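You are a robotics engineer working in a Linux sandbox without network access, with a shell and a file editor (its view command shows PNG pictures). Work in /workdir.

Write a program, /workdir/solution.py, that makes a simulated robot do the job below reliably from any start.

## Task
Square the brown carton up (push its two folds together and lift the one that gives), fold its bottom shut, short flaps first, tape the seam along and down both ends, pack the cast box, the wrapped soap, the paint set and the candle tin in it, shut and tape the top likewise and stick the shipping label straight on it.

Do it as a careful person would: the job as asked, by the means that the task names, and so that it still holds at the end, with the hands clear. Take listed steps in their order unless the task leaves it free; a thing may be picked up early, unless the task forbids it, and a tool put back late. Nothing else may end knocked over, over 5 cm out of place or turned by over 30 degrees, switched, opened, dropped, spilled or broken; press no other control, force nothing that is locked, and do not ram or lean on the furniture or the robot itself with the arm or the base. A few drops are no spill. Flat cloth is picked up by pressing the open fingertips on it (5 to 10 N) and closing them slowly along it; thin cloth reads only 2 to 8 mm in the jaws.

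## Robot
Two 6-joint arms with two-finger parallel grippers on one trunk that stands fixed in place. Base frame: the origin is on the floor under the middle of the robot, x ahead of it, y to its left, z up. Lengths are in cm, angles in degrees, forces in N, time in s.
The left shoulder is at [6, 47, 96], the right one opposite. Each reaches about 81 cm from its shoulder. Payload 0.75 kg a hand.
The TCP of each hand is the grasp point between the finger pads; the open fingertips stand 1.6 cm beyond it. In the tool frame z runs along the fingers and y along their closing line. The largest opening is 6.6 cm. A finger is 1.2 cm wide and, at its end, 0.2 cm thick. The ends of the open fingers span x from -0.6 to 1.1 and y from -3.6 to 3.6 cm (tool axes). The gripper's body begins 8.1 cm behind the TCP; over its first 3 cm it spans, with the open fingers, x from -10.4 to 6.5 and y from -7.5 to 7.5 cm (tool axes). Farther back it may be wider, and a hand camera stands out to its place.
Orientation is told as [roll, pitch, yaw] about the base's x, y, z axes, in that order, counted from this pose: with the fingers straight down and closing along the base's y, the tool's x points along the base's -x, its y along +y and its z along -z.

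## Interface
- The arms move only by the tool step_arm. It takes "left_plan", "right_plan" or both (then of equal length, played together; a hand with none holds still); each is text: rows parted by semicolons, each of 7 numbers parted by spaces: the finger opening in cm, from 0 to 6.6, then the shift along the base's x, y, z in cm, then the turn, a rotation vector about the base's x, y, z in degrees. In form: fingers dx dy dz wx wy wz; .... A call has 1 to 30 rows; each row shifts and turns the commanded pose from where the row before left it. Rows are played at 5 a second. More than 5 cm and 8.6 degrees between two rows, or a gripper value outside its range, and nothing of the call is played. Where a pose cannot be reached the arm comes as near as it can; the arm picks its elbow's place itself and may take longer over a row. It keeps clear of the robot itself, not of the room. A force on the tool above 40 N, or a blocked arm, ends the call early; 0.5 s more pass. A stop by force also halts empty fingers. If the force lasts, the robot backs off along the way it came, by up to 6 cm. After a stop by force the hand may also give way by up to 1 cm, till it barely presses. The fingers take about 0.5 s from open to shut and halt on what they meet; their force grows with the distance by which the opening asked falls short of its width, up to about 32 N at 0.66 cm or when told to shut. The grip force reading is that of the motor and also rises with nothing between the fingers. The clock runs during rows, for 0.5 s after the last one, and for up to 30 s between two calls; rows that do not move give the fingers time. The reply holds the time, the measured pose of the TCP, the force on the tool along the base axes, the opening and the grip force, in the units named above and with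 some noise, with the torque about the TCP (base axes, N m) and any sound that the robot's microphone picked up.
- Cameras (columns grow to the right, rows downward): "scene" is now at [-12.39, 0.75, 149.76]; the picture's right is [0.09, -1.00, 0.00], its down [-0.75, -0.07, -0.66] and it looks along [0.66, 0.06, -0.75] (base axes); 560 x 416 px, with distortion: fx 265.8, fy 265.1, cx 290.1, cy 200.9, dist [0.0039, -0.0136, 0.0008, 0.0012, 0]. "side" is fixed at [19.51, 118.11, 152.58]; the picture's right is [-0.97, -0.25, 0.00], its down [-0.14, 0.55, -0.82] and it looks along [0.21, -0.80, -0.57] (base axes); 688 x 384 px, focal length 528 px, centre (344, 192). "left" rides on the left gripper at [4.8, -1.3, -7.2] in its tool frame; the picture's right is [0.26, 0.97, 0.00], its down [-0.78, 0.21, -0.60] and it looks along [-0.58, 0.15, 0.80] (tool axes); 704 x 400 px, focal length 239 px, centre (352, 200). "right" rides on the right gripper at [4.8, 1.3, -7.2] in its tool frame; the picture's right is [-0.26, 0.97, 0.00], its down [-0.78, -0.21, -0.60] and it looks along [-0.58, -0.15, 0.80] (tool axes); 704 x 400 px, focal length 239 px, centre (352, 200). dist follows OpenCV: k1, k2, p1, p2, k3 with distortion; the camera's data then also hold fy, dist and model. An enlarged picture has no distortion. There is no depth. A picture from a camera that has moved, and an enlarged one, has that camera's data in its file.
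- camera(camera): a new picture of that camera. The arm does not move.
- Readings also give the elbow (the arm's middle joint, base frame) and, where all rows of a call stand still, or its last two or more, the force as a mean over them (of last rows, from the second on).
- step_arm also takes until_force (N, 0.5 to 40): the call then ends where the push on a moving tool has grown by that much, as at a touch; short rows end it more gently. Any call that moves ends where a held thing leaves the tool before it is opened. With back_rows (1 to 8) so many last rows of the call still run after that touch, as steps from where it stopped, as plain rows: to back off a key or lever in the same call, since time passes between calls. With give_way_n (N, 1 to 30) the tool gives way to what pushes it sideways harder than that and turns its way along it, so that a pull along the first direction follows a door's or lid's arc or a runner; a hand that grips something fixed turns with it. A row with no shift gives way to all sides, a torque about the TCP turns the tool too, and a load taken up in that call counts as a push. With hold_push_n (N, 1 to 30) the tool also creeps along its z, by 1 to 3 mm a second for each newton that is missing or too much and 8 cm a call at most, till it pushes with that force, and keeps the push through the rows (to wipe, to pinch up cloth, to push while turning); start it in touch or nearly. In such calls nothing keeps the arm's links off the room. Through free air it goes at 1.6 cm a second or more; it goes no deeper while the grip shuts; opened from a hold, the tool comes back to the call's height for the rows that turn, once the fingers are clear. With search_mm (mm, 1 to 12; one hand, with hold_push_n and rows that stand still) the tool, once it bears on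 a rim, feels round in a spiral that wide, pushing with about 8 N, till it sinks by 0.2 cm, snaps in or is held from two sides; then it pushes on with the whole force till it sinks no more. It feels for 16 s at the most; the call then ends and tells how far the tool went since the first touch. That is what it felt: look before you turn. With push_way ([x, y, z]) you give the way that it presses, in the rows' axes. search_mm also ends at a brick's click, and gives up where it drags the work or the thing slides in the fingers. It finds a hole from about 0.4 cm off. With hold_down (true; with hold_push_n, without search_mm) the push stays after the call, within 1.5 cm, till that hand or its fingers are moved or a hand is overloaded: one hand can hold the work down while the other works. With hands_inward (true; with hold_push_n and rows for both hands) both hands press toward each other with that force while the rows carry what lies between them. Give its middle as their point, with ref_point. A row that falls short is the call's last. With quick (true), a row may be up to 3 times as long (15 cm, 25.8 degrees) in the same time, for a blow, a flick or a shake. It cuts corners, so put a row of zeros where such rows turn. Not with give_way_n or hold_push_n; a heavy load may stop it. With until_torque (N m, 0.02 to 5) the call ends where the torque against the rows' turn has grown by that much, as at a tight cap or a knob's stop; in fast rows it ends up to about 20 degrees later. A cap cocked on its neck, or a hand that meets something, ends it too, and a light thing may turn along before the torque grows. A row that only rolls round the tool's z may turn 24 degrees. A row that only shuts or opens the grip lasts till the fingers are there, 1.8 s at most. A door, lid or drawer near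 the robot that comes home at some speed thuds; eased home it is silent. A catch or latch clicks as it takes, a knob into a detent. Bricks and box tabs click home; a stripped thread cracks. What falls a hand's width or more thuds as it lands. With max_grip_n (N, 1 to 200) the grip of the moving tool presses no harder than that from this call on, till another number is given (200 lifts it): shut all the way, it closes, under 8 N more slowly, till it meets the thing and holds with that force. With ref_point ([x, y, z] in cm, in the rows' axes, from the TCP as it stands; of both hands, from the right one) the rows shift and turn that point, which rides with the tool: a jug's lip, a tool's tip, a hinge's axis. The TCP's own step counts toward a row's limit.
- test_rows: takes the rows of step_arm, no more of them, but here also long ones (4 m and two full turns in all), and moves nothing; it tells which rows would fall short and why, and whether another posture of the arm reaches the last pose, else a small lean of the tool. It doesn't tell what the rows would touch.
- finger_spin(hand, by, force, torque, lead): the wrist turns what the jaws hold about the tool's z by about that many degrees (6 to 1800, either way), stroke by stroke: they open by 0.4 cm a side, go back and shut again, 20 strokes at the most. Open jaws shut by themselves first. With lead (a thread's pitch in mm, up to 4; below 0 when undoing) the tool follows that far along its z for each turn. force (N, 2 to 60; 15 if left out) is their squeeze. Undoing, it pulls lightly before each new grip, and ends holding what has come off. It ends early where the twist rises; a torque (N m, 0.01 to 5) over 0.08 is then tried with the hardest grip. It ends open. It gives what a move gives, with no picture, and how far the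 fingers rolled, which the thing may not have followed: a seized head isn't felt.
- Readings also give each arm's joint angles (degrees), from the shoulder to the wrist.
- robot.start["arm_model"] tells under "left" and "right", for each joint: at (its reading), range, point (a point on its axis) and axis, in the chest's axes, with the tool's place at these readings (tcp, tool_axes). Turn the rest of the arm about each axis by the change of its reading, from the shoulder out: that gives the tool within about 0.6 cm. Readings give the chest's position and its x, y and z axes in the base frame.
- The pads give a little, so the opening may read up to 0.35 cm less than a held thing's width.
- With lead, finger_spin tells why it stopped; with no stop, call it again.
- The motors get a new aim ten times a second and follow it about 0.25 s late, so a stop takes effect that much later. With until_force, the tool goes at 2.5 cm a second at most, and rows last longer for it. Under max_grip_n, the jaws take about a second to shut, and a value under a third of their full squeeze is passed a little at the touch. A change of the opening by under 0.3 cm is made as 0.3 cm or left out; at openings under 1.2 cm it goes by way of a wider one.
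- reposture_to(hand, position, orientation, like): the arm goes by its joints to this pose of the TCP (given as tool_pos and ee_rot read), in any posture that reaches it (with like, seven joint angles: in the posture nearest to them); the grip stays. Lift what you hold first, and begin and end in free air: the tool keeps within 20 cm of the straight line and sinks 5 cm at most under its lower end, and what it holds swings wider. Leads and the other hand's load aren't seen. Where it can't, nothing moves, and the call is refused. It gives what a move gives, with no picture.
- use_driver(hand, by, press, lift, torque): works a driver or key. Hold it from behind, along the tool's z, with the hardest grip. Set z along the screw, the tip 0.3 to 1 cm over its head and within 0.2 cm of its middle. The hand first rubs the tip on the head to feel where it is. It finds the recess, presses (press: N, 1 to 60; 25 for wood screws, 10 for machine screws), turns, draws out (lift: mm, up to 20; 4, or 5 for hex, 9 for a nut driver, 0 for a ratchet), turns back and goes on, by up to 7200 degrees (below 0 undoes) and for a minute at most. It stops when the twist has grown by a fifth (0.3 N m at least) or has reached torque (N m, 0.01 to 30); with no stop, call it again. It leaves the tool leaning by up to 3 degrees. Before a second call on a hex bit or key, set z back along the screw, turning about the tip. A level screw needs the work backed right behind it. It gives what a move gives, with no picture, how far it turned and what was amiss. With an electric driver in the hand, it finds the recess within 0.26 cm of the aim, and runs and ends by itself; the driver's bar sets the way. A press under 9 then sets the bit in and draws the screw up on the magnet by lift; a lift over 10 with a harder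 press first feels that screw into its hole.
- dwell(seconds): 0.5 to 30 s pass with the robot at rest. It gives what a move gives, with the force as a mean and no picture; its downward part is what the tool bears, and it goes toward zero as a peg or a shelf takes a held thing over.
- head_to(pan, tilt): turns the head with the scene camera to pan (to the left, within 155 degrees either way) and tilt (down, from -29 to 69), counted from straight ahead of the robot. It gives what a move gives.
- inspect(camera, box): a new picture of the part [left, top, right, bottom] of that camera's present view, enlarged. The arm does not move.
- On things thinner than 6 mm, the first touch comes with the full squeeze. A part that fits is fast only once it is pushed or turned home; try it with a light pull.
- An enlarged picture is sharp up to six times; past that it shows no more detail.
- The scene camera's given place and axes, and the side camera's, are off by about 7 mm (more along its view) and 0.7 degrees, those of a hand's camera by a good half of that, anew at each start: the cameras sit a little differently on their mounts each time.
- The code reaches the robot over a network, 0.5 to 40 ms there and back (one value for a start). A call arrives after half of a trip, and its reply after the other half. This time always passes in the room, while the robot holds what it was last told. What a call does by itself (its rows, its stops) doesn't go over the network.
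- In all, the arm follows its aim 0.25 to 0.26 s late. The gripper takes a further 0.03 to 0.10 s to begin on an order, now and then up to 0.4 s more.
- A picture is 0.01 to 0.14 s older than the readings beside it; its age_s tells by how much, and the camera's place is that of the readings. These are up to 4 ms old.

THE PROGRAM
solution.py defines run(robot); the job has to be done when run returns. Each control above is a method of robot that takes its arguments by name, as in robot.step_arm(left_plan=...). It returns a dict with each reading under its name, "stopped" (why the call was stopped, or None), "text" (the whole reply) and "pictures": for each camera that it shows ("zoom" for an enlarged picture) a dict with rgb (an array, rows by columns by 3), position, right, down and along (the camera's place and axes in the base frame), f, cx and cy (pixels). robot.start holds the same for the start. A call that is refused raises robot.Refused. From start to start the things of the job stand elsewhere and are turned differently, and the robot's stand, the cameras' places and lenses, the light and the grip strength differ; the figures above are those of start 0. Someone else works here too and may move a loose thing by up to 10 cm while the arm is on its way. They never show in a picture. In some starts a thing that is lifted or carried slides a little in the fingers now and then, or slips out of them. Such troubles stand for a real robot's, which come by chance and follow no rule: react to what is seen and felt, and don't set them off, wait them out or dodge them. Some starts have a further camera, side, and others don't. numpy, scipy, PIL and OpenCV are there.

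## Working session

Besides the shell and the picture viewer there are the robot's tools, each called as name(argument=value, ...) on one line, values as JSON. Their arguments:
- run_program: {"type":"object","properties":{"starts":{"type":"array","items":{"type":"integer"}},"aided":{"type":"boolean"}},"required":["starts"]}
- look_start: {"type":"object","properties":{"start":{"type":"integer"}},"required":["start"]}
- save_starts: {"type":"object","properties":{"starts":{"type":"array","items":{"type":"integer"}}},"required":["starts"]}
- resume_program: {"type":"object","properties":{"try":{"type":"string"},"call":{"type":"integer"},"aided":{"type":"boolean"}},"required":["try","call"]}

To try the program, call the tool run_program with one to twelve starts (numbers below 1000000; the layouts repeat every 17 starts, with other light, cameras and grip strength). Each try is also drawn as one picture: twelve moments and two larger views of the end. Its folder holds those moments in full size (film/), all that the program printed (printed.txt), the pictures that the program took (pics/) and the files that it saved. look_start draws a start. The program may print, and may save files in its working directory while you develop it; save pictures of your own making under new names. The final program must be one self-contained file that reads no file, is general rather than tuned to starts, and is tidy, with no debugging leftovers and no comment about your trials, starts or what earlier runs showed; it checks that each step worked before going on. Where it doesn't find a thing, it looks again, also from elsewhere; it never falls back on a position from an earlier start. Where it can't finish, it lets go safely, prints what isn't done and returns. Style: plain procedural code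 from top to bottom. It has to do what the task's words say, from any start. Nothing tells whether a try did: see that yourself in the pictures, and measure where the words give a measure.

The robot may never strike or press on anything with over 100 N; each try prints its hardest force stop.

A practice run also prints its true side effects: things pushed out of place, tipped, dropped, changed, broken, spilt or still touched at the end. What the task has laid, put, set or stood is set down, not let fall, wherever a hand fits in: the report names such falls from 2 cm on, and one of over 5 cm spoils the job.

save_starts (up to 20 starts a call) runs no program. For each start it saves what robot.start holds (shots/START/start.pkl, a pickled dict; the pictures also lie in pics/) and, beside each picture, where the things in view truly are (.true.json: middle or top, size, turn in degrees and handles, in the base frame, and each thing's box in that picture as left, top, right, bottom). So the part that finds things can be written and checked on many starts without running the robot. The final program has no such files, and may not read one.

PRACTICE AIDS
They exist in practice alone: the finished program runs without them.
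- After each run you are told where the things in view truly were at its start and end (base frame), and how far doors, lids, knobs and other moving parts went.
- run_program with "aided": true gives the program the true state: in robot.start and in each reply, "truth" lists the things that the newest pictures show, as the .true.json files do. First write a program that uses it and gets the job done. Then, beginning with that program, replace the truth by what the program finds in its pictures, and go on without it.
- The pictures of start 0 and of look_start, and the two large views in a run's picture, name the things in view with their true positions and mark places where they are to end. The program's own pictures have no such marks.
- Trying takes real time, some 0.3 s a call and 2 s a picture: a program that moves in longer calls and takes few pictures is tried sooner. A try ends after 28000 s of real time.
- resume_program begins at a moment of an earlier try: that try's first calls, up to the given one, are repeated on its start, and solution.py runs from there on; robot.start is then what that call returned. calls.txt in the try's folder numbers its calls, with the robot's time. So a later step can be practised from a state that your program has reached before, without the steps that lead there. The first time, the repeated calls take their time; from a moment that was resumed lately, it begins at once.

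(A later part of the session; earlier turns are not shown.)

```bash
cd /workdir && cat dev/src/80_tape.py dev/src/70_flaps.py
```

```text
# ---------------------------------------------------------------- taping
# Lifted by its handle, the gun swings between the fingers till the handle's end rests on the hand.
# Its slip, a turn and a shift in its own frame, tells how far it is from that rest.
ROLLER, GRIP = np.array([14.15, -5.05, 0.1]), np.array([-5.3, -1.72, -1.4])
GUN_IN_HAND = rx(180) @ ry(48)
GUN_UPRIGHT = np.array([[0, -1, 0], [0, 0, 1], [-1, 0, 0]])
GUN = np.vstack([drum(5.45, -2.6, 2.6, 3.8, 0.75)[::3], cuboid(3, 5.5, -2.8, 2.8, 14, -3.6), cuboid(2, 2.2, -1.7, 1.7, -14.4, -1.72)])
HELD_GUN = (GUN - GRIP) @ GUN_IN_HAND.T - TCP_TO_TIP
# The stroke: the roller's u and its height over the seam, then the gun's forward lean.
BEFORE_FAR_END = [(-15.5, 3, 14), (-14.3, -5.2, -6)]
UP_FAR_END = [(-10, -5.2, -8), (-10, -2.6, -8)]
OVER_FAR_EDGE = [(-10, 0.5, -6), (-11, 2.8, 0)]
ONTO_SEAM = [(-10.2, 2.2, 4), (-9.3, -0.4, 6), (-10, -0.4, 6), (-4, -0.4, 8)]
ALONG_SEAM = [(3.5, -0.4, 10), (10.6, -0.4, 10)]
ROUND_NEAR_EDGE = [(12.6, 1.7, 40), (13.9, 1.5, 75)]
DOWN_NEAR_END = [(13.8, -1.6, 75), (10.6, -1.6, 75), (10.6, -3.6, 71)]
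TEAR_OFF = [(14, -3, 70), (15, 0.6, 50), (16, 8, 35)]


def gun_frames(slips):
    tip, R = where("right")
    axes = R @ GUN_IN_HAND @ turn(slips[..., :3])
    return np.concatenate([axes, (tip - R @ TCP_TO_TIP)[:, None] + axes @ (slips[..., 3:] - GRIP)[..., None]], axis=-1)


def see_gun(swing=4):
    """Measure the gun's slip, which may have changed by about so many degrees of swing."""
    slip, spread, usual = S.slip, np.array([3, swing, 3, 0.4, 0.15, 0.3]), np.array([8, 40, 8, 1, 0.4, 0.6])
    frame = gun_frames(slip)
    picture = named(placed(np.array([1, -1, 0]), frame), 17)
    picture["colours"][cv2.erode(np.uint8(picture["colours"] == list(COLOURS).index("dark")), np.ones((7, 7))) > 0] = 255
    shape = GUN_PARTS[int(frame[:, 2] @ (picture["eye"] - frame[:, 3]) < 12):]
    draws = np.random.default_rng(0).normal(size=(9, 1500, 6))
    for i, draw in enumerate(draws):
        slips = slip + spread * draw
        frame, tried = gun_frames(slip), gun_frames(slips)
        fit = colour_fit(picture, inner_points(picture, shape, frame), tried, IGNORED) - 0.03 * ((slips / usual) ** 2).sum(axis=1)
        if i:
            fit += 2 * edge_fit(picture, *edge_points(picture, shape + [("dark", drum(1.2, -2.6, 2.6, *ROLLER[:2]))], frame), tried)
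        best = slips[np.argsort(fit)[-30:]]
        slip, spread = best.mean(axis=0), 0.3 * spread + 0.8 * best.std(axis=0)
    fit = fit_at(picture, shape, gun_frames(slip))
    if fit > 0.45:
        S.slip = slip
    gun_report('saw %.2f' % fit)  #dev


def with_gun(place, stops, aside=0):
    """The hand's poses that hold the roller flat and at these stops, as far as the wrist can make up for the slip."""
    for share in (1, 0.5, 0):
        poses = []
        for u, height, forward_lean in stops:
            R = rz(place[2]) @ ry(forward_lean) @ GUN_UPRIGHT @ turn((0, 2, 0) - share * S.slip[:3]) @ GUN_IN_HAND.T
            roller = R @ GUN_IN_HAND @ turn(S.slip[:3]) @ (ROLLER - GRIP + S.slip[3:])
            poses.append((spot(place, u, aside - 0.3, S.flaps["hinge"] + 0.55 + height) - roller + R @ TCP_TO_TIP, R))
        if not S.slip.any() or min(reach("right", pose) for pose in poses) > 3:
            break
    return poses


def pinning(place):
    return spot(place, -3, -5.3, S.flaps["hinge"] + 1.2), lean(place[2] + 90, 45)


def taping_room(place, least):
    far = with_gun(place, BEFORE_FAR_END)
    return least_of(least, lambda: slack([{"left": pinning(place)}] + [{"right": pose} for pose in far], least),
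                    lambda: slack([{"right": pose} for pose in with_gun(place, ALONG_SEAM + DOWN_NEAR_END[1:])], least - 1) + 1,
                    lambda: floor_room(hand_points(far[1], 2, [HELD_GUN]), [(0, 0, 0)]))


def on_gun_handle(place):
    poses = [(spot(place, GRIP[0] + 0.3, GRIP[1], TABLE + 0.45), lean(place[2] + 180 + twist, 90)) for twist in (0, 3, 6, 9)]
    return next((pose for pose in poses if reach("right", pose) > 5), poses[-1])


def lay_gun_down():
    S.slip = np.zeros(6)
    put_back("right")
    note("tape gun", S.gun_rest)
    look_again("tape gun")


def take_gun(astray=False):
    """Lift the gun in a light grip, which lets it swing to its rest, and then hold it hard."""
    for force in (15, 12, 12, 10):
        S.width["right"] = OPEN
        come_to("tape gun", lambda place: {"right": shifted(on_gun_handle(place), 9 * UP)})
        place = S.places["tape gun"]
        if not astray and np.hypot(*(place - S.gun_rest)[:2]) > 4:
            S.gun_rest = place
        if move(right=shifted(on_gun_handle(place), 5 * UP)) and move(right=on_gun_handle(place), cm=1):
            jaws(force=force, right=0)
            st('gun', 'right')  #dev
            if 1.6 < opening("right") < 2.8 and lift(22, "right") and jaws(right=0) and opening("right") > 1.6:
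                S.load["right"], S.taken_from["right"] = [HELD_GUN], (shifted(on_gun_handle(S.gun_rest), 0.5 * UP), 22)
                forget("tape gun")
                see_gun(18)
                if S.slip[1] > -14 or astray:
                    return
                lay_gun_down()
                continue
        jaws(right=OPEN)
        back_off({"right": 8 * UP})
        park("right")
    raise Trouble("I cannot take the tape gun")


def stroke(stops, aside=0, cm=0.6):
    """Draw the gun through some stops; tells whether tape was heard coming off the roll."""
    S.heard = ""
    drawn = press(right=with_gun(S.carton, stops, aside), cm=cm, degrees=3)
    gun_report(str(stops[-1]))  #dev
    if not drawn or np.linalg.norm(behind("right")) > 3.2:
        raise Snag
    return "rip" in S.heard


def stick_to_far_end():
    """Roll up the far end wall, harder each time, till the tape takes; tells whether it did."""
    travel(right=with_gun(S.carton, BEFORE_FAR_END)[0])
    for harder, aside in ((0, 0), (0.9, 0), (1.2, -0.9), (1.2, 0.9), (1.8, 0)):
        press(right=with_gun(S.carton, BEFORE_FAR_END)[0])
        see_gun()
        arrive(right=with_gun(S.carton, BEFORE_FAR_END, aside)[1])
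        gun_report('pre')  #dev
        if stroke([(u + harder, *others) for u, *others in UP_FAR_END], aside, cm=0.45):
            return True
        press(right=with_gun(S.carton, [(-15.5, -3, -6)], aside))
    stroke(UP_FAR_END[1:])
    return False


def pin_carton():
    S.width["left"] = OPEN
    move(left=[shifted(pinning(S.carton), 4 * UP), shifted(pinning(S.carton), 0.8 * UP)], cm=1.8)
    press(left=shifted(pinning(S.carton), -1.8 * UP), cm=0.7)
    st('pinned', 'left')  #dev


def tape_seam():
    """With the left hand on the shut flaps, tape from the far end to the near one; tells whether the far end took it."""
    take_gun()
    stuck, astride = False, opening("left") < 5
    try:
        stuck = stick_to_far_end()
        stroke(OVER_FAR_EDGE)
        see_gun()
        stroke(ONTO_SEAM)
        if astride:
            lift(4, "left")
            S.width["left"] = OPEN
            move(left=(spot(S.carton, 4, -14, S.flaps["hinge"] + 7), lean(S.carton[2] + 110, 42)))
        follow_carton()
        for u, height, forward_lean in ALONG_SEAM:
            see_gun()
            stroke([(u - 5.5, height, forward_lean), (u, height, forward_lean)], cm=0.9)
        if astride:
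            pin_carton()
        stroke(ROUND_NEAR_EDGE)
        see_gun()
        arrive(right=with_gun(S.carton, DOWN_NEAR_END)[0])
        gun_report('near')  #dev
        stroke(DOWN_NEAR_END[1:], cm=0.4)
        stroke(TEAR_OFF, cm=0.9)
    except Snag:
        log('SNAG')  #dev
        back_off({"right": 10 * UP})
    lift(6, "left")
    S.busy = set()
    park("left")
    lay_gun_down()
    if np.hypot(*(S.places["tape gun"] - S.gun_rest)[:2]) > 3.5 or abs(wrap(S.places["tape gun"][2] - S.gun_rest[2])) > 22:
        take_gun(astray=True)
        lay_gun_down()
    return stuck


def tape_seen(hinge):
    """Which spots along the seam and down the near end are more orange than the card beside them."""
    top = hinge + 0.55
    picture = zoom(spot(S.carton, 2, 0, top - 2), 14)
    image = np.log(cv2.GaussianBlur(picture["rgb"].astype(np.float32), (0, 0), 1.5) + 4)

    def contrast(u, z):
        middle, beside = (cv2.remap(image[..., 0] - image[..., 2], *pixels_at(picture, grid((u,), vs, (z,)), S.carton[None]), cv2.INTER_LINEAR)
                          for vs in (np.linspace(-1.7, 1.7, 20), np.r_[-4.8:-3.2:10j, 3.2:4.8:10j]))
        return np.median(middle) - np.median(beside)

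    log('  tape', np.array([contrast(u, top) for u in np.linspace(-10, 10, 11)]), np.array([contrast(11.3, top - d) for d in (1.5, 2.5, 3.5, 4.5, 5.5)]))  #dev
    return [contrast(u, top) > 0.28 for u in np.linspace(-10, 10, 15)] + [contrast(11.3, top - down) > 0.11 for down in (1.5, 2.5, 3.5)]


def shut_and_tape(room_of):
    """Fold the upper flaps shut and tape them, again where the tape has gaps."""
    far = False
    for _ in range(3):
        if S.flaps["left"] == S.flaps["right"] == 90:
            S.width["left"] = OPEN
            come_to_carton(lambda place: {"left": shifted(pinning(place), 7 * UP)})
            pin_carton()
            S.busy = {"left"}
        else:
            fold_shut(room_of)
        far = tape_seam() or far
        see_carton({"left": 50}, {"right": 50}, {"left": 50, "right": 50})
        taped = all(tape_seen(S.flaps["hinge"]))
        far_wall_shot()  #dev
        if S.flaps["left"] == S.flaps["right"] == 90 and far and taped:
            return
    if min(S.flaps["left"], S.flaps["right"]) < 90:
        raise Trouble("the tape does not hold the flaps")
    S.doubts.append("the tape may have gaps")


# ---------------------------------------------------------------- the standing carton
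# Its place has u toward the robot and v to the right. Flap angles count inward from upright.
BOTTOM_UP, UPRIGHT = 90.85, 83.4  # heights of the short flaps' hinges
STANDING = sheet(22.6, 15.6, (TABLE + 0.5, TABLE + 9.5))


def carton_shape(angles):
    shape = [("brown", cuboid(22.4, 15.5, TABLE, angles["hinge"] + 0.45))]
    for name, axis, side in (("short", 0, 1), ("short", 0, -1), ("left", 1, -1), ("right", 1, 1)):
        c, s = cos_sin(angles[name])
        if c > 0.3:
            corners = np.array([(side * ((11.15, 7.7)[axis] - r * s), w * (7.4, 11.0)[axis], angles["hinge"] + 0.35 * axis + r * c)
                                for r in (-2, FLAP) for w in (-1, 1)])
            shape.append(("brown", corners[:, (axis, 1 - axis, 2)]))
    return shape


def carton_block(place):
    corners = np.vstack([corners for _, corners in carton_shape(S.flaps)])
    low, high = corners.min(axis=0), corners.max(axis=0)
    return across(place, (low[1] + high[1]) / 2), 11.3, (high[1] - low[1]) / 2, high[2]


def note_carton(place=None, **flaps):
    S.flaps.update(flaps)
    S.carton = S.carton if place is None else np.array(place, float)
    S.blocks["carton"], S.standing = carton_block(S.carton), True


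def find_carton(cm, degrees):
    place, fit = locate(view(spot(S.carton, 0, 0, TABLE + 9), 17 + cm), carton_shape(S.flaps), S.carton, cm, degrees)
    log('  carton', place, true_carton(place), '%.2f' % fit, flaps())  #dev
    return place, fit


def follow_carton():
    """Look how far the carton has slid under the hands."""
    place, fit = find_carton(2, 6)
    if fit > 0.7:
        note_carton(place)


def see_carton(*other_flaps):
    """Look for the carton with the hands out of the way, first where and as it should be."""
    park()
    found = []
    for cm, degrees in ((3, 8), (14, 45), (20, 90)):
        picture = view(spot(S.carton, 0, 0, TABLE + 10), 18 + cm)
        for angles in (S.flaps, *[S.flaps | other for other in other_flaps]):
            found.append((*locate(picture, carton_shape(angles), S.carton, cm, degrees), angles))
            log('  carton', found[-1][0], true_carton(found[-1][0]), '%.2f' % found[-1][1], *list(angles.values())[1:], flaps())  #dev
        place, fit, angles = max(found, key=lambda one: one[1])
        if fit > 0.88:
            break
    if fit < 0.75:
        raise Trouble("the carton does not stand as it should")
    note_carton(place, **angles)
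    check_things()


def moved(a, b):
    return np.hypot(*(a - b)[:2]) > 1.3 or abs(wrap(a[2] - b[2], 180)) > 5


def come_to_carton(poses_at):
    """Bring the hands to poses at the carton and look again from there, as it may have been moved meanwhile."""
    before = S.carton
    travel(**poses_at(before))
    if moved(find_carton(11, 15)[0], before):
        see_carton()
        travel(**poses_at(S.carton))


def pinching(place, up=0):
    """The right hand on the right flap; but a carton that is open at both ends shears, and takes a hand on each short flap."""
    if S.flaps["hinge"] == UPRIGHT or S.flaps["short"] > 80:
        return {"right": (spot(place, 0, HALF_WIDTH, S.flaps["hinge"] + 4.2 + up), lean(place[2] + 180, 90))}
    return {h: (spot(place, s * HALF_LENGTH, 0, BOTTOM_UP + 3 + up), lean(place[2] + 90 * s, 70)) for h, s in SIDE.items()}


def way_room(place, least):
    """The room for shifting the carton to a place."""
    way = np.linspace(S.carton, place, 6)
    return least_of(least, lambda: place[0] - S.table_x[0] - 7, lambda: floor_room(STANDING, way[2:]) + 0.5,
                    lambda: slack([pinching(p, 1) for p in way[2::3]] + [pinching(place, 6.5)], least))


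def shift_carton(place, meanwhile=None):
    """Take the carton to a place: two hands carry it, one slides it."""
    hands = list(pinching(place))
    if "left" not in hands:
        park("left")
    S.width.update({h: OPEN for h in hands})
    come_to_carton(lambda p: pinching(p, 6.5))
    move(**pinching(S.carton), cm=1.5)
    jaws(force=20, **{h: 0 for h in hands})
    st('pinched', *hands)  #dev
    way = [pinching(p, 1.2 * (len(hands) - 1)) for p in np.linspace(S.carton, place, 9)]
    press(**per_hand(way + [pinching(place)]), cm=1, degrees=4)
    st('shifted', *hands)  #dev
    note_carton(place)
    if meanwhile:
        meanwhile()
    jaws(**{h: 4 for h in hands})
    move(**pinching(place, 6.5), cm=2)
    see_carton()


def place_for(room_of, headings):
    """A place where some work has room and to which the carton can be slid."""
    options = [(0, S.carton)] + [(0.7 + 0.3 * cost, place) for cost, place in places_near(S.carton, headings)]
    return choose(options, lambda place, least: least_of(least, lambda: room_of(place, least), lambda: way_room(place, least)))[0]


def bring_carton(room_of, headings):
    for _ in range(3):
        place = place_for(room_of, headings)
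        if not moved(place, S.carton):
            return
        shift_carton(place)


# ---------------------------------------------------------------- folding the flaps
def at_short_flaps(place, angle, reach_out=3.4):
    """Open hands astride the end walls, the inner fingers on the short flaps."""
    c, s = cos_sin(angle)
    radius = np.interp(angle, (60, 130), (5.5, 4.5))
    return {h: (spot(place, side * (HALF_LENGTH - radius * s + reach_out), 1.5 * side, S.flaps["hinge"] + radius * c),
                lean(place[2] + 90 * side, 76)) for h, side in SIDE.items()}


def over_long_flap(angle):
    """Distance from the seam and height of a fingertip on a long flap."""
    c, s = cos_sin(angle)
    gap = 0.2 + 0.85 * abs(cos_sin(angle - 45)[1])
    return HALF_WIDTH - 6 * s + gap * c, S.flaps["hinge"] + 0.35 + 6 * c + gap * s


def at_long_flap(place, h, angle):
    v, z = over_long_flap(angle)
    return spot(place, 0, -SIDE[h] * v, z), lean(place[2] + 90 * SIDE[h], 45)


def bracing(place):
    return spot(place, 0, -8.4, UPRIGHT - 1), lean(place[2] + 90, 45)


def holding_seam(place, angle):
    """The left hand at the near end, one finger on the left flap; when that is shut the other is on the right one."""
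    v, z = over_long_flap(angle)
    return spot(place, 7.5, 1.6 - v, z), lean(place[2] + 180, 55)


def folding_room(place, least):
    steps = [{h: at_long_flap(place, h, angle) for h in HANDS} for angle in (105, 40, -25)]
    steps += [at_short_flaps(place, angle) for angle in (-20, 130)] + [{"left": holding_seam(place, a)} for a in (20, 105)]
    return slack(steps, least - 0.5) + 0.5


def crease_short_flaps(first):
    """Fold both short flaps in from an angle and pinch them against the end walls, so that they stay down."""
    S.width.update(left=OPEN, right=OPEN)
    come_to_carton(lambda place: raised(at_short_flaps(place, first), 6))
    swept = (move(**at_short_flaps(S.carton, first), cm=1.5)
             and press(**per_hand([at_short_flaps(S.carton, angle) for angle in range(first + 10, 131, 10)]), cm=1.1)
             and max(np.linalg.norm(behind(h)) for h in HANDS) < 1.5)
    st('130')  #dev
    if swept:
        for width, reach_out in ((4.5, 2.6), (2.6, 2.8), (1, 3.0)):
            S.width.update(left=width, right=width)
            press(**raised(at_short_flaps(S.carton, 130, reach_out), -0.5), cm=0.2, max_grip_n=20)
        ask("dwell", seconds=3)
        st('creased')  #dev
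        S.width.update(left=OPEN, right=OPEN)
        press(**raised(at_short_flaps(S.carton, 130, 1.8), -0.3), cm=0.3, max_grip_n=200)
    move(**raised(at_short_flaps(S.carton, 130, 1.8), 14), cm=1.8)
    note_carton(short=95 if swept else 40)
    return swept


def fold_long_flaps():
    """Fold both long flaps and leave the left hand on the seam; tells whether they have come down."""
    def arc(h, first=-25):
        return [at_long_flap(S.carton, h, angle) for angle in (*range(first, 106, 10), 108)]

    def outside(place):
        return {h: shifted(at_long_flap(place, h, min(-25, S.flaps[h] - 20)), rz(place[2]) @ (0, -2.5 * SIDE[h], 1)) for h in HANDS}

    S.width.update(left=OPEN, right=OPEN)
    come_to_carton(outside)
    if S.flaps["hinge"] == UPRIGHT:  # the spread flap is too soft to stand against the other one
        move(left=bracing(S.carton), right=arc("right")[0], cm=1.2)
        press(right=arc("right"), cm=1.1)
        st('right', pos=True)  #dev
        press(left=arc("left", -45), cm=1.1)
    else:
        move(**{h: arc(h)[0] for h in HANDS}, cm=1.2)
        press(**{h: arc(h) for h in HANDS}, cm=1.1)
    st('long', pos=True)  #dev
    if max(abs(where(h)[0][2] - S.flaps["hinge"] - 0.9) for h in HANDS) > 0.9:
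        press(*[[at_long_flap(S.carton, h, angle) for angle in range(90, -1, -15)] for h in HANDS], cm=1.5)
        lift(6, *HANDS)
        note_carton(short=70, left=10, right=10)
        return False
    press(left=[at_long_flap(S.carton, "left", angle) for angle in range(90, -1, -10)], cm=1.3)
    S.width["left"] = 3.2
    move(left=[shifted(S.goal["left"], rz(S.carton[2]) @ (2, -3, 5)), shifted(holding_seam(S.carton, 10), 5 * UP),
               holding_seam(S.carton, 10)])
    press(left=[holding_seam(S.carton, angle) for angle in range(20, 111, 10)], cm=1)
    move(right=shifted(where("right"), rz(S.carton[2]) @ (0, 5, 7)), cm=1.5)
    st('held', 'left', pos=True)  #dev
    if where("left")[0][2] > S.flaps["hinge"] + 1.9:
        back_off({"left": 9 * UP})
        note_carton(left=50, right=50)
        return False
    note_carton(left=90, right=90)
    S.busy = {"left"}
    follow_carton()
    return True


def fold_shut(room_of):
    for first in (-20, -40, -40, -40):
        if max(S.flaps["left"], S.flaps["right"]) < 30:
            bring_carton(room_of, range(145, 176, 5))
        if (S.flaps["short"] > 80 or crease_short_flaps(first)) and fold_long_flaps():
            return
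        see_carton({"short": 0}, {"left": 0, "right": 0}, {"left": 50, "right": 50})
    raise Trouble("the flaps do not fold shut")
```

```bash
cd /workdir && cat dev/src/50_plan.py dev/src/60_square.py dev/src/99.py
```

```text
# ---------------------------------------------------------------- choosing where to work
def slack(steps, least=-99, **widths):
    """The least room (cm) that hands in these steps, each {hand: pose}, leave to things and to the ends of reach."""
    blocks, room = [block for key, block in S.blocks.items() if key not in ("table", "carton")], 99
    for step in steps:
        for h, pose in step.items():
            room = min(room, reach(h, pose) / 4)
            if room > least:
                room = min(room, clearance(hand_points(pose, widths.get(h, OPEN), S.load[h]), blocks))
            if room <= least:
                return room
    return room


def floor_room(points, places):
    """The least room (cm) around points of the carton in these places."""
    blocks = [block for key, block in S.blocks.items() if key not in ("table", "carton", "deck")]
    points = np.vstack([placed(points, place) for place in places])
    high = points[points[:, 2] > TABLE + 2]
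    return min(clearance(points, blocks), clearance(high, [ROOM["deck"]]) - 1 if len(high) else 99)


def sheet(length, width, zs, v=0):
    return grid(np.linspace(-length / 2, length / 2, 9), v + np.linspace(-width / 2, width / 2, int(width / 2.6) + 2), zs)


def choose(options, room_of, enough=2.0):
    """Of (cost, option) pairs the cheapest one with enough room, or else a cheap one with much."""
    best, best_worth = None, -99
    for cost, option in sorted(options, key=lambda pair: pair[0]):
        if enough - cost <= best_worth:
            break
        worth = min(room_of(option, best_worth + cost), enough) - cost
        if worth > best_worth:
            best, best_worth, room = option, worth, worth + cost
    log('  chose', best, 'room %.1f' % room)  #dev
    return best, room


def least_of(least, *rooms):
    """The least value of some functions, but no more of them called than it takes to fall under a bound."""
    room = 99
    for measure in rooms:
        room = min(room, measure())
        if room <= least:
            break
    return room


def places_near(place, headings):
    """Places all over the middle of the table, with a cost for the way there."""
    spots = grid(np.arange(S.table_x[0] + 9, min(S.table_x[1] - 8, 52), 1.5), np.arange(-24, 14, 1.5), headings)
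    return [(0.03 * np.hypot(*(p - place)[:2]) + 0.004 * abs(p[2] - place[2]), p) for p in spots]


# ---------------------------------------------------------------- squaring the carton up
HALF_LENGTH, HALF_WIDTH, FLAP = 11.1, 7.65, 7.4
FLAT = sheet(24.4, 37.2, (TABLE + 0.5,), v=-7.5)
TUBE = sheet(24.4, 22.6, (TABLE + 0.5, TABLE + 8))
OVERHANG = np.array([(u, side * (11.3 + d), TABLE + d) for u in np.linspace(-12, 12, 7) for d in (2, 4, 7) for side in (1, -1)])


def across(place, v):
    return np.r_[spot(place, 0, v, 0)[:2], place[2]]


def tube_shape(angle):
    """The lying carton, its side walls risen by an angle."""
    c, s = cos_sin(angle)
    return [("brown", np.vstack([cuboid(24.4, 22.3, TABLE, TABLE), cuboid(24.4, 22.3, *[TABLE + 0.3 + 15.1 * s] * 2, v=-15 * c)]))]


def see_tube(near, cm, degrees):
    """Find the lying carton; tells the angle at which its side walls stand."""
    picture = view(spot(near, 0, -5, TABLE + 5), 19 + cm)
    fits = []
    for angle in (2, *range(10, 50, 4), *range(50, 99, 8)):
        place, fit = locate(picture, tube_shape(angle), near, cm, degrees)
        sharpness = edge_fit(picture, *edge_points(picture, tube_shape(angle), place, False), place[None])[0]
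        fits.append((fit + sharpness, fit, angle, place))
    _, fit, angle, place = max(fits, key=lambda found: found[0])
    log('  tube', angle, true_error('flat carton', place), '%.2f' % fit, flaps())  #dev
    if fit < 0.75:
        raise Trouble("I do not find the carton")
    c, s = cos_sin(angle)
    S.carton, S.blocks["carton"] = place, (across(place, -7.5 * c), 12.3, 11.3 + 7.5 * c, TABLE + 1 + 15.1 * s)
    return angle


def at_left_fold(place, u, dip=68, gap=0):
    return spot(place, u, 11.4 + gap, TABLE + 0.6 * cos_sin(dip)[0]), lean(min(place[2] - 90, -92), dip)


def under_right_fold(place, angle, gap=0):
    c, s = cos_sin(angle)
    radius = np.interp(angle, (0, 20), (14.4, 13.9))
    return (spot(place, 0, -11.3 - radius * c - 1.6 * gap, TABLE + 0.25 + radius * s),
            lean(place[2] + 90, np.interp(angle, (30, 75), (60, 47))))


def astride_right_fold(place, angle, gap=0):
    """One finger behind the upper edge of the side wall; the other comes down on the upper wall."""
    c, s = cos_sin(angle)
    radius, dip = np.interp(angle, (55, 80), (15.4, 14.5)), np.interp(angle, (35, 60), (55, 74))
    R = lean(place[2] + 90, dip, 90)
    v = -11.3 - radius * c + 1.85 / np.tan(np.radians(max(dip, angle))) - 2.6 * gap
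    return spot(place, 0, v, TABLE - 1.45 + radius * s) + R[:, 1] * OPEN / 2, R


def side_flaps(place, dip, tipped, out=0):
    """The hands on the tube's two near side flaps, with the tube tipped up about its far edge."""
    c, s = cos_sin(tipped)
    return {h: backed((spot(place, 12.2 - 22.6 * c + 11.3 * s, HALF_LENGTH * SIDE[h], TABLE + 22.6 * s + 11.3 * c),
                       lean(place[2], dip)), out) for h in HANDS}


def to_side_flaps(place):
    return [raised(side_flaps(place, 32, 0, out), up) for out, up in ((4.5, 2.5), (3.5, 0.3), (0, 0))]


def dragging(place, h):
    return {h: (spot(place, 0, -7.5 + 3 * SIDE[h], TABLE + 0.6), lean(place[2] + 45 * SIDE[h], 90))}


def plan_squaring(risen, right_hand, may_drag):
    """Where to drag the flat carton, where to steer it while its walls rise, and where along its fold the left hand goes."""
    def room_of(option, least):
        flat, tube, u = option
        return least_of(least, lambda: flat[0] - S.table_x[0] - 7, lambda: floor_room(TUBE, [tube]) + 0.5,
                        lambda: 2 * floor_room(FLAT, np.linspace(S.carton, flat, 5)[2:]) + 1 if flat is not S.carton else 9,
                        lambda: floor_room(OVERHANG, [tube]) + 1,
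                        lambda: slack([{"left": at_left_fold(flat, u, gap=1), "right": right_hand(flat, risen, 1)},
                                       {"left": at_left_fold(tube, u, 41), "right": astride_right_fold(tube, 136)},
                                       {"left": at_left_fold(tube, u, 54), "right": astride_right_fold(tube, 28, 1)}], least, left=0),
                        lambda: slack(to_side_flaps(across(tube, 6)), least),
                        lambda: max(slack([dragging(p, h) for p in (S.carton, flat)]) for h in HANDS) + 1)

    flats = [(0, S.carton)] + [(cost + 0.6, place) for cost, place in places_near(S.carton, (S.carton[2],))
                               if may_drag and np.hypot(*(place - S.carton)[:2]) > 2]
    steers = [(0.015 * abs(slide) + 0.008 * abs(by) + 0.03 * abs(u - 1), slide, by, u) for slide in (0, 3, 6, 9, 12)
              for by in {0, round(5 - S.carton[2])} for u in (1, -2, 3)]
    return choose([(cost + more, (flat, across(flat, -slide) + (0, 0, by), u)) for cost, flat in flats
                   for more, slide, by, u in steers], room_of, 1.2)[0]


def drag_flat_carton(place):
    h = max(HANDS, key=lambda h: slack([dragging(p, h) for p in (S.carton, place)]))
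    start, end = dragging(S.carton, h)[h], dragging(place, h)[h]
    way = (end[0] - start[0]) / np.linalg.norm(end[0] - start[0])
    S.width[h] = OPEN
    if travel(**{h: shifted(start, 5 * UP)}) and move(**{h: shifted(start, 1.5 * UP)}) and press(**{h: start}, cm=0.5):
        st('on', h)  #dev
        press(**{h: shifted(end, 0.5 * way)}, cm=1, hold_push_n=10)
    st('dragged', h)  #dev
    lift(4, h)


def walls_have_risen(place):
    """With the right fold lifted, tells whether the upper wall has come up with it on the left."""
    picture = view(spot(place, 6, -4, TABLE + 10), 12)
    fit = colour_fit(picture, [("brown", grid((9, 10.5), (-7, -5, -3, -1), (TABLE + 12.3,)))], place[None])[0]
    log('  risen? %.2f' % fit, flaps())  #dev
    return fit > 0.6


def raise_walls(place, tube, u, risen, right_hand):
    """Push the folds together and take the right one up till the side walls stand; the left hand must end low."""
    dip = 41 if slack([{"left": at_left_fold(place, u, 41, 1)}], left=0) > 0.5 else 68
    start = {"left": shifted(at_left_fold(place, u, dip, 1), -0.3 * UP), "right": right_hand(place, risen, 1)}
    S.width.update(left=0, right=OPEN)
    if not (travel(**raised(start, 6)) and move(**raised(start, 1)) and press(**start, cm=0.35)):
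        return False
    st('down')  #dev
    table = {h: np.clip(1.3 * behind(h)[2] + 0.1, 0, 0.9) * UP for h in HANDS}
    leftward, squeeze, top = rz(place[2])[:, 1], 0, max(risen, 56)

    def hands(at, left_dip, angle):
        inward = squeeze * max(0, 1 - angle / 56) * leftward
        return {"left": shifted(at_left_fold(at, u, left_dip), table["left"] - 0.3 * UP - inward),
                "right": shifted(right_hand(at, angle), table["right"] * (angle < 10) + inward)}

    press(*[shifted(start[h], table[h]) for h in HANDS])
    for _ in range(3):
        press(**hands(place, dip, risen), cm=0.5)
        st('in')  #dev
        lack = 0.8 - (behind("left") - behind("right")) @ leftward
        if risen or lack < 0.2:
            break
        squeeze += min(0.7 * lack, 0.4)
    arc = [hands(place, dip, angle) for angle in np.linspace(risen, top, 9)]
    if not press(**per_hand(arc), cm=1.1, degrees=4):
        return False
    if not (risen or walls_have_risen(place)):
        press(**per_hand(arc[:0:-1] + [raised(start, 1)]), cm=1.1, degrees=4)
        return False
    rest = [hands(at, dip, top) for at in np.linspace(place, tube, 4)] + [hands(tube, 41, a) for a in (62, 70, 78, 86, 94)]
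    return press(**per_hand(rest), cm=1.1, degrees=4) and np.linalg.norm(behind("right")) < 2.4


def fold_walls_over(tube):
    """Fold the side walls as far as they go, as they spring back by half a right angle; tells where the tube is left."""
    def room_of(place, least):
        return least_of(least, lambda: floor_room(OVERHANG, [place]) + 1, lambda: floor_room(TUBE, [place]) + 0.5,
                        lambda: slack([{"right": astride_right_fold(place, 136)}] + to_side_flaps(place), least) - 0.5)

    press(left=[shifted(backed(S.goal["left"], cm), up * UP) for cm, up in ((3, 0.5), (9, 3), (18, 16))], cm=2.2)
    st('left', 'right')  #dev
    if press(right=[astride_right_fold(tube, angle) for angle in range(96, 137, 5)], cm=1):
        st('136', 'right')  #dev
        tube = choose([(0.03 * abs(tube[1] + v + 4), across(tube, v)) for v in range(0, 13, 2)], room_of, 1.2)[0]
        press(right=shifted(astride_right_fold(tube, 136), 0.3 * UP), cm=0.8)
        ask("dwell", seconds=9)
        press(right=[shifted(astride_right_fold(tube, angle), up * UP) for angle, up in
                     ((130, 0.8), (120, 1), (110, 1), (100, 1.2), (92, 1.4), (88, 3))], cm=1.3)
    return tube


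def square_up():
    near, cm, degrees, drags = (np.mean(S.table_x) - 4, -3, 10), 18, 40, 0
    for _ in range(9):
        angle = see_tube(near, cm, degrees)
        if angle > 70:
            return
        risen, right_hand = (angle, astride_right_fold) if angle > 16 else (0, under_right_fold)
        near, tube, u = plan_squaring(risen, right_hand, angle < 8 and drags < 2)
        if near is not S.carton:
            drag_flat_carton(near)
            drags += 1
        else:
            standing = raise_walls(near, tube, u, risen, right_hand)
            st('risen', *HANDS)  #dev
            if standing and risen:
                tube = fold_walls_over(tube)
            elif where("right")[0][2] > TABLE + 10:
                press(right=[shifted(right_hand(tube, a, (90 - a) / 60), 0.5 * UP) for a in range(84, 23, -10)], cm=1.5)
            near, S.blocks["carton"] = tube, (across(tube, -4), 12.3, 17, TABLE + 15.6)
        back_off({h: rz(near[2]) @ (0, 2 * SIDE[h], 4) for h in HANDS if where(h)[0][2] < 92})
        park()
        cm, degrees = 13, 30
    raise Trouble("the carton does not square up")


def standing_up(place, dip, count, lag=34):
    """The tube turns with the hands in the air, comes down on an edge and is tipped the rest of the way."""
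    end, tipped = np.r_[spot(place, -19.85, 0, 0)[:2], place[2]], dip - lag
    aloft = [raised(side_flaps(S.carton + (end - S.carton) * t, 32 + (dip - 32) * t, tipped * t), min(2.2, 12 * t))
             for t in np.linspace(0, 1, count + 1)[1:]]
    return aloft + [raised(side_flaps(end, dip, angle), 0.4 + 0.2 * max(0, angle - 90)) for angle in np.linspace(tipped, 93, count // 5 + 1)]


def plan_standing():
    def room_of(option, least):
        place, dip = option
        return least_of(least, lambda: place[0] - S.table_x[0] - 8.5, lambda: slack(standing_up(place, dip, 5)[::-1], least),
                        lambda: floor_room(STANDING, [place + (0, 0, 90)]) - 0.5, lambda: slack([pinching(place + (0, 0, 90))]))

    return choose([(cost + 0.03 * (112 - dip), (place, dip)) for cost, place in places_near(S.carton, (0, 10, 20, 30))
                   for dip in (112, 104, 96)], room_of, 1.5)[0]


def stand_on_end():
    """Take the tube by two flaps and stand it up, the bottom end on top."""
    for _ in range(3):
        place, dip = plan_standing()
        S.width.update(left=4.5, right=4.5)
        way = to_side_flaps(S.carton)
        if travel(**way[0]) and move(**per_hand(way[1:]), cm=1.5):
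            jaws(force=14, left=0, right=0)
            st('gripped')  #dev
            if min(opening(h) for h in HANDS) > 0.12:
                break
        jaws(left=4.5, right=4.5)
        move(**way[0])
        park()
        see_tube(S.carton, 13, 30)
    else:
        raise Trouble("I cannot take hold of the carton")
    press(**per_hand(standing_up(place, dip, 20)[:19]), cm=1.6, degrees=4.8)
    st('aloft')  #dev
    for lag in (34, 44, 54):
        press(**per_hand(standing_up(place, dip, 20, lag)[19:]), cm=0.6)
        st('stood')  #dev
        if max(behind(h)[2] for h in HANDS) < 1.1:
            break
        lift(3, *HANDS)
    jaws(left=3.5, right=3.5)
    move(**{h: (S.goal[h][0] + 6 * UP, lean(place[2], dip - 15)) for h in HANDS})
    note_carton(place + (0, 0, 90))
    see_carton()


# ---------------------------------------------------------------- the job
def look_around():
    del S.blocks["unknown"], S.blocks["behind"]
    look_over_table()
    for side in (1, -1):
        survey_again(side)


def closing_room(place, least):
    return least_of(least, lambda: folding_room(place, least), lambda: taping_room(place, least))


def finishing_room(place, least):
    return least_of(least, lambda: labelling_room(place, least), lambda: closing_room(place, least))


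def let_go():
    """Set down what the hands hold and take them out of the way."""
    S.busy = set()
    for h in HANDS:
        try:
            if S.load[h]:
                put_back(h)
            jaws(**{h: OPEN})
            back_off({h: 5 * UP})
            park(h)
        except (Trouble, S.robot.Refused):
            print("The %s hand stays where it is." % h)


STEPS = [("matching arms and camera", calibrate), ("finding the things", look_around), ("squaring the carton up", square_up),
         ("standing it on end", stand_on_end), ("shutting and taping the bottom", lambda: shut_and_tape(closing_room)),
         ("turning it over", turn_over), ("packing", pack), ("shutting and taping the top", lambda: shut_and_tape(finishing_room)),
         ("sticking the label on", stick_label)]


def run(robot):
    begin(robot)
    for i, (_, step) in enumerate(STEPS):
        try:
            step()
        except (Trouble, robot.Refused, ValueError, cv2.error) as trouble:
            print("Stopped: %s. Not done: %s." % (trouble, ", ".join(words for words, _ in STEPS[i:])))
            let_go()
            return
    print("Finished" + "".join(", but " + doubt for doubt in S.doubts) + ".")
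```

```bash
cd /workdir && ls runs | tail -12 && ./lgs 084_start204 2 5 "" 200 | tail -40; cat runs/084_start204/printed.txt | tail -5
```

```text
082_start197
082_start202
082_start203
083_start10
084_start204
084_start206
084_start207
084_start209
084_start213
084_start214
084_start218
084_start220
 30 == 2 squaring the carton up t=36 wall=86
 31 tube 2 err [-0.05 0.12 -0.35] 0.95 | (42.9,10.0,74.2) -78 0
 31 chose (array([42.85, 10.12, 11.65]), array([45.27, -1.64, 11.65]), 1) room 1.2
 34 down l e(-0.1,0.0,0.2) F(-8,6,11) w0.0 r e(-0.1,-0.0,0.0) F(-8,-4,7) | (42.9,10.0,74.2) -78 0
 36 in l e(0.1,0.4,-0.0) F(-6,7,4) w0.0 r e(0.3,-0.6,-0.1) F(-6,-7,3) | (42.8,10.2,74.2) -78 0
 38 risen? 1.00 lw=52 | (42.2,10.3,74.3) -81 0
 39 risen l e(0.5,0.9,-0.2) F(0,4,6) w0.0 r e(1.0,-0.2,1.0) F(-3,-4,7) | (44.4,-1.1,74.5) -84 2
 43 tube 34 err [-0.39 0.08 -0.54] 0.96 | (44.8,-1.1,74.2) -81 0
 43 chose (array([44.41, -1.02, 8.46]), array([44.41, -1.02, 8.46]), 1) room 1.2
 46 down l e(-0.0,-0.0,0.2) F(-8,7,10) w0.0 r e(-0.3,0.1,-0.1) F(2,0,3) lw=31 | (44.8,-1.1,74.2) -81 0
 48 in l e(0.0,0.2,-0.1) F(-6,4,5) w0.0 r e(-0.3,-0.1,-0.0) F(-6,-3,1) lw=33 | (44.8,-0.8,74.2) -82 0
 50 risen l e(0.3,0.3,-0.2) F(-3,6,4) w0.0 r e(0.5,-0.0,0.7) F(-6,-6,6) lw=95 | (45.2,-1.2,74.2) -80 0
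 51 left r e(0.4,0.1,0.7) F(-3,-4,6) lw=95 | (45.2,-1.2,74.2) -80 0
 52 136 r e(0.0,0.0,0.7) F(-9,-11,8) lw=135 | (45.3,-1.3,74.2) -80 0
 52 chose [44.41 -1.02 8.46] room 1.2
 58 tube 90 err [-0.29 0.62 0.04] 0.96 | (45.2,-1.9,74.2) -80 0
 58 == 3 standing it on end t=112 wall=210
 58 chose (array([42., 0., 0.]), 96) room -0.5
 61 gripped l e(0.3,0.4,-0.3) F(-0,0,4) w0.3 r e(0.0,0.0,-0.0) F(-1,-4,1) w0.3 | (45.2,-1.4,74.2) -81 0
 62 aloft l e(0.4,-0.2,-0.1) F(-6,9,-4) w0.3 r e(0.3,0.1,-0.3) F(-5,-8,-4) w0.3 | (29.3,0.0,87.2) -90 61
 63 ! stand_on_end<drive ['left hand out of reach, approached as far as the arm can: row 28 (row 28: the arm is stretched; short by 0.3 cm and 0.0 degrees)', 'right hand out of reach, approached as fa
 63 stood l e(0.0,0.0,0.0) F(-1,2,3) w0.3 r e(0.0,0.0,0.0) F(-3,-2,3) w0.3 | (36.7,0.0,86.0) -91 84
 67 carton [46.96 -0. 90.44] [-0.29 0.1 0.44] 0.97 0 0 0 | (39.6,-0.1,86.4) -90 90
 68 == 4 shutting and taping the bottom t=145 wall=264
 68 chose [ 42. -9. 160.] room -1.1
 68 FAILED Trouble('the left hand finds no free way') | (39.6,-0.1,86.4) -90 90 
```

```bash
cd /workdir && ./lgs 084_start214 2 5 "" 200 | tail -70; cat runs/084_start214/printed.txt | tail -5
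```

```text
 59 ! raise_walls<square_up row 17 (right hand): F passed its limit at 40 N (the reading 
 59 risen l e(0.0,0.0,0.0) F(-3,4,7) w0.0 r e(0.0,0.0,0.0) F(0,-1,-0) | (29.2,-13.1,77.4) -71 17
 63 tube 2 err [-0.05 -0.31 -1.59] 0.90 | (30.0,-13.8,74.2) -69 0
 63 chose (array([ 29.95, -14.11, 19.41]), array([ 32.94, -22.6 , 5.41]), 1) room 1.2
 66 down l e(0.1,-0.0,0.4) F(-5,14,12) w0.0 r e(0.4,0.1,0.2) F(-3,-0,4) | (30.0,-13.8,74.2) -69 0
 68 in l e(-0.1,0.2,-0.1) F(-4,10,6) w0.0 r e(0.0,-0.1,-0.2) F(6,-3,-4) | (30.0,-13.2,74.2) -70 0
 69 in l e(-0.1,0.3,-0.1) F(-6,18,11) w0.0 r e(0.4,-0.5,-0.1) F(8,-9,-4) | (30.0,-13.4,74.2) -71 0
 70 ! raise_walls<square_up row 17 (right hand): F passed its limit at 40 N (the reading 
 70 risen l e(0.0,0.0,0.0) F(-1,4,5) w0.0 r e(0.0,0.0,0.0) F(-0,-1,0) | (29.5,-12.7,77.4) -73 17
 74 tube 2 err [-0.06 -0.24 -1.57] 0.91 | (30.0,-13.3,74.2) -71 0
 74 chose (array([ 29.94, -13.54, 17.43]), array([ 32.64, -22.13, 5.43]), 1) room 1.2
 77 down l e(0.1,0.1,0.4) F(-5,12,13) w0.0 r e(0.4,0.1,0.1) F(-4,-1,3) | (30.0,-13.3,74.2) -71 0
 79 in l e(-0.2,0.2,-0.2) F(-3,7,4) w0.0 r e(0.1,-0.2,-0.1) F(4,-4,-1) | (30.0,-12.7,74.2) -73 0
 80 in l e(-0.2,0.4,-0.2) F(-6,14,9) w0.0 r e(0.2,-0.5,-0.1) F(5,-6,-2) | (30.0,-12.8,74.2) -73 0
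 82 risen? 0.50 lw=17 rw=17 | (30.0,-12.3,76.3) -72 11
 83 risen l e(-0.2,0.3,-0.6) F(2,-7,-4) w0.0 r e(0.4,-0.0,0.1) F(-4,1,2) lw=7 rw=7 | (30.4,-12.7,74.2) -73 0
 86 tube 10 err [-0.32 -0.17 -1.46] 0.91 rw=7 | (30.4,-12.7,74.2) -73 0
 86 chose (array([ 30.08, -12.87, 15.54]), array([ 33.29, -24.43, 4.54]), 1) room 1.1
 89 down l e(0.0,0.0,0.4) F(-6,18,17) w0.0 r e(0.2,0.1,0.2) F(-4,1,3) lw=7 rw=7 | (30.4,-12.7,74.2) -73 0
 91 in l e(-0.2,0.2,-0.2) F(-3,7,4) w0.0 r e(-0.1,-0.1,-0.1) F(6,-2,-4) lw=6 rw=6 | (30.4,-12.1,74.2) -73 0
 92 in l e(-0.2,0.4,-0.2) F(-7,17,11) w0.0 r e(0.1,-0.5,-0.2) F(6,-7,-3) lw=6 rw=6 | (30.4,-12.2,74.2) -73 0
 94 risen? 1.00 lbf=4 lw=54 rw=54 | (31.3,-12.0,74.3) -74 1
 95 risen l e(0.1,0.2,-0.2) F(-4,7,6) w0.0 r e(0.3,-0.1,-0.1) F(6,-2,-2) lw=39 rw=39 | (34.7,-22.6,79.4) -86 29
 99 tube 22 err [-0.55 -0.19 -0.8 ] 0.93 rw=19 | (34.7,-23.8,74.2) -86 0
 99 chose (array([ 34.15, -23.99, 3.2 ]), array([ 34.15, -23.99, 3.2 ]), 1) room 1.2
102 down l e(0.3,-0.2,0.4) F(-6,11,10) w0.0 r e(0.0,-0.1,0.1) F(2,0,2) lw=19 rw=19 | (34.7,-23.8,74.2) -86 0
104 in l e(0.5,-0.1,-0.0) F(-5,8,4) w0.0 r e(0.1,-0.0,-0.0) F(5,-3,-3) lw=20 rw=20 | (34.8,-23.4,74.2) -86 0
106 risen l e(0.8,0.1,-0.2) F(-2,9,4) w0.0 r e(0.8,-0.2,0.9) F(-6,-3,11) lw=94 rw=94 | (35.2,-23.9,74.2) -84 0
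107 left r e(0.8,-0.1,0.9) F(-6,-3,12) lw=95 rw=95 | (35.2,-23.9,74.2) -84 0
108 136 r e(0.7,-0.4,1.0) F(-7,-10,18) lw=135 rw=135 | (35.4,-24.6,74.2) -84 0
108 chose [ 33.59 -14. 3.2 ] room 1.2
114 tube 90 err [-0.31 -0. -0.55] 0.94 | (34.6,-15.2,74.2) -85 0
114 == 3 standing it on end t=251 wall=450
114 chose (array([ 30., -12., 10.]), 96) room 0.3
118 gripped l e(0.2,0.3,-0.5) F(-1,-0,4) w0.3 r e(-0.0,-0.1,0.1) F(0,-1,0) w0.3 | (34.6,-14.7,74.2) -85 0
119 aloft l e(1.3,-0.2,-0.6) F(8,-14,5) w0.3 r e(0.3,0.1,-0.3) F(-3,-6,-3) w0.3 fbf=-135 kbf=-6 rbf=3 lw=96 rw=96 | (22.4,-14.5,85.8) -83 47
120 stood l e(0.5,-0.2,1.6) F(-6,11,10) w0.3 r e(-0.0,0.5,1.7) F(-8,-6,21) w0.4 fbf=-75 lbf=3 rbf=6 | (30.9,-11.8,84.3) -82 62
121 ! lift<stand_on_end ['left hand out of reach, approached as far as the arm can: row 2 (row 2: the arm is stretched; short by 1.4 cm and 0.0 degrees)']
124 stood l e(-0.5,-0.2,1.5) F(-7,10,14) w0.3 r e(0.2,0.2,1.8) F(-5,-6,14) w0.3 fbf=-75 rbf=4 | (30.4,-12.1,84.4) -79 63
128 stood l e(-0.3,0.0,-0.6) F(-9,11,-0) w0.3 r e(0.0,0.3,0.6) F(-6,-6,-2) w0.3 fbf=-58 | (37.2,-10.2,81.5) -80 40
132 carton [ 31.42 -10.56 99.38] [ 4.25 1.57 -0.62] 0.81 0 0 0 rw=87 | (34.7,-10.8,77.5) -80 17
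133 carton [ 31.42 -10.36 98.56] [ 4.25 1.77 -1.44] 0.81 0 0 0 rw=87 | (34.7,-10.8,77.5) -80 17
134 carton [ 31.43 -10.51 100. ] [4.26 1.62 0. ] 0.84 0 0 0 rw=87 | (34.7,-10.8,77.5) -80 17
135 == 4 shutting and taping the bottom t=329 wall=693
135 chose [ 33. -13.5 160. ] room 0.8
137 carton [ 31.31 -10.57 99.94] [ 4.14 1.56 -0.06] 0.83 lw=87 rw=87 | (34.7,-10.8,77.5) -80 17
139 pinched l e(-0.3,0.2,-0.8) F(6,-7,-0) w0.0 r e(-0.2,-0.0,-0.4) F(0,0,4) w0.0 lw=79 rw=79 | (35.7,-10.6,76.6) -80 13
140 shifted l e(-0.2,0.4,-0.3) F(-0,-2,3) w0.0 r e(-0.2,-0.1,-0.5) F(0,1,2) w0.0 fbf=-45 lw=79 rw=79 | (35.6,-10.6,76.9) -80 14
144 carton [ 33.1 -10.86 153.69] [ 5.03 1.07 53.69] 0.64 0 0 0 rw=79 | (35.6,-10.6,76.9) -80 14
145 carton [ 35.54 -14.64 188.81] [ 7.47 -2.71 88.81] 0.68 0 0 0 rw=79 | (35.6,-10.6,76.9) -80 14
146 carton [ 31.6 -11.77 100.63] [3.53 0.16 0.63] 0.86 0 0 0 rw=79 | (35.6,-10.6,76.9) -80 14
147 chose [ 34.5 -12. 170. ] room 1.2
149 carton [ 31.84 -11.91 100. ] [3.77 0.02 0. ] 0.83 lw=79 rw=79 | (35.6,-10.6,76.9) -80 14
151 pinched l e(-0.3,0.2,-0.9) F(3,-6,0) w0.0 r e(-0.1,-0.3,-0.4) F(-1,-1,2) w0.0 lw=77 rw=77 | (35.8,-10.5,76.6) -80 13
152 shifted l e(-0.2,0.4,-0.4) F(2,-2,2) w0.0 r e(-0.3,-0.1,-0.5) F(1,0,3) w0.0 lw=77 rw=77 | (35.8,-10.5,76.9) -80 14
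156 carton [ 32.98 -10.82 153.69] [ 4.71 1.01 53.69] 0.64 0 0 0 rw=77 | (35.8,-10.5,76.9) -80 14
157 carton [ 35.9 -15.06 188.31] [ 7.63 -3.23 88.31] 0.69 0 0 0 rw=77 | (35.8,-10.5,76.9) -80 14
158 carton [ 31.99 -12.06 101.19] [ 3.73 -0.23 1.19] 0.88 0 0 0 rw=77 | (35.8,-10.5,76.9) -80 14
159 chose [ 34.5 -12. 170. ] room 1.2
161 carton [ 31.93 -12.06 101.38] [ 3.67 -0.23 1.38] 0.88 lw=77 rw=77 | (35.8,-10.5,76.9) -80 14
163 pinched l e(-0.3,0.2,-0.7) F(3,-5,-1) w0.0 r e(-0.0,-0.3,-0.3) F(0,-0,2) w0.0 lw=75 rw=75 | (35.8,-10.6,76.9) -80 14
164 shifted l e(-0.2,0.2,-0.3) F(-0,1,1) w0.0 r e(-0.3,-0.0,-0.6) F(0,-0,2) w0.0 lw=75 rw=75 | (35.8,-10.6,76.9) -80 14
168 carton [ 32.64 -12.34 162.81] [ 4.37 -0.41 62.81] 0.64 0 0 0 rw=75 | (35.8,-10.6,76.9) -80 14
169 carton [ 35.86 -15.1 188.31] [ 7.59 -3.17 88.31] 0.68 0 0 0 rw=75 | (35.8,-10.6,76.9) -80 14
170 carton [ 31.69 -12.08 102.75] [ 3.43 -0.15 2.75] 0.84 0 0 0 rw=75 | (35.8,-10.6,76.9) -80 14
173 carton [ 32.01 -12.02 101.13] [ 3.75 -0.09 1.13] 0.84 lw=75 rw=75 | (35.8,-10.6,76.9) -80 14
175 130 l e(-0.4,0.5,-0.6) F(4,-10,-1) r e(-0.2,-0.9,0.0) F(-7,-10,22) kbf=6 lw=61 rw=61 | (38.5,-8.5,74.2) -81 0
179 creased l e(-0.4,0.6,-1.1) F(4,-10,-1) w1.0 r e(-0.1,-0.6,-0.3) F(4,3,0) w1.0 lw=53 rw=53 | (38.5,-8.5,74.2) -81 1
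181 ! crease_short_flaps<fold_shut ['left hand out of reach, approached as far as the arm can: row 9 (row 9: the arm is stretched; short by 2.3 cm and 1.0 degrees)']
181 FAILED Trouble('the left hand finds no free way') lw=62 rw=62 | (38.2,-8.5,74.8) -82 3 
```

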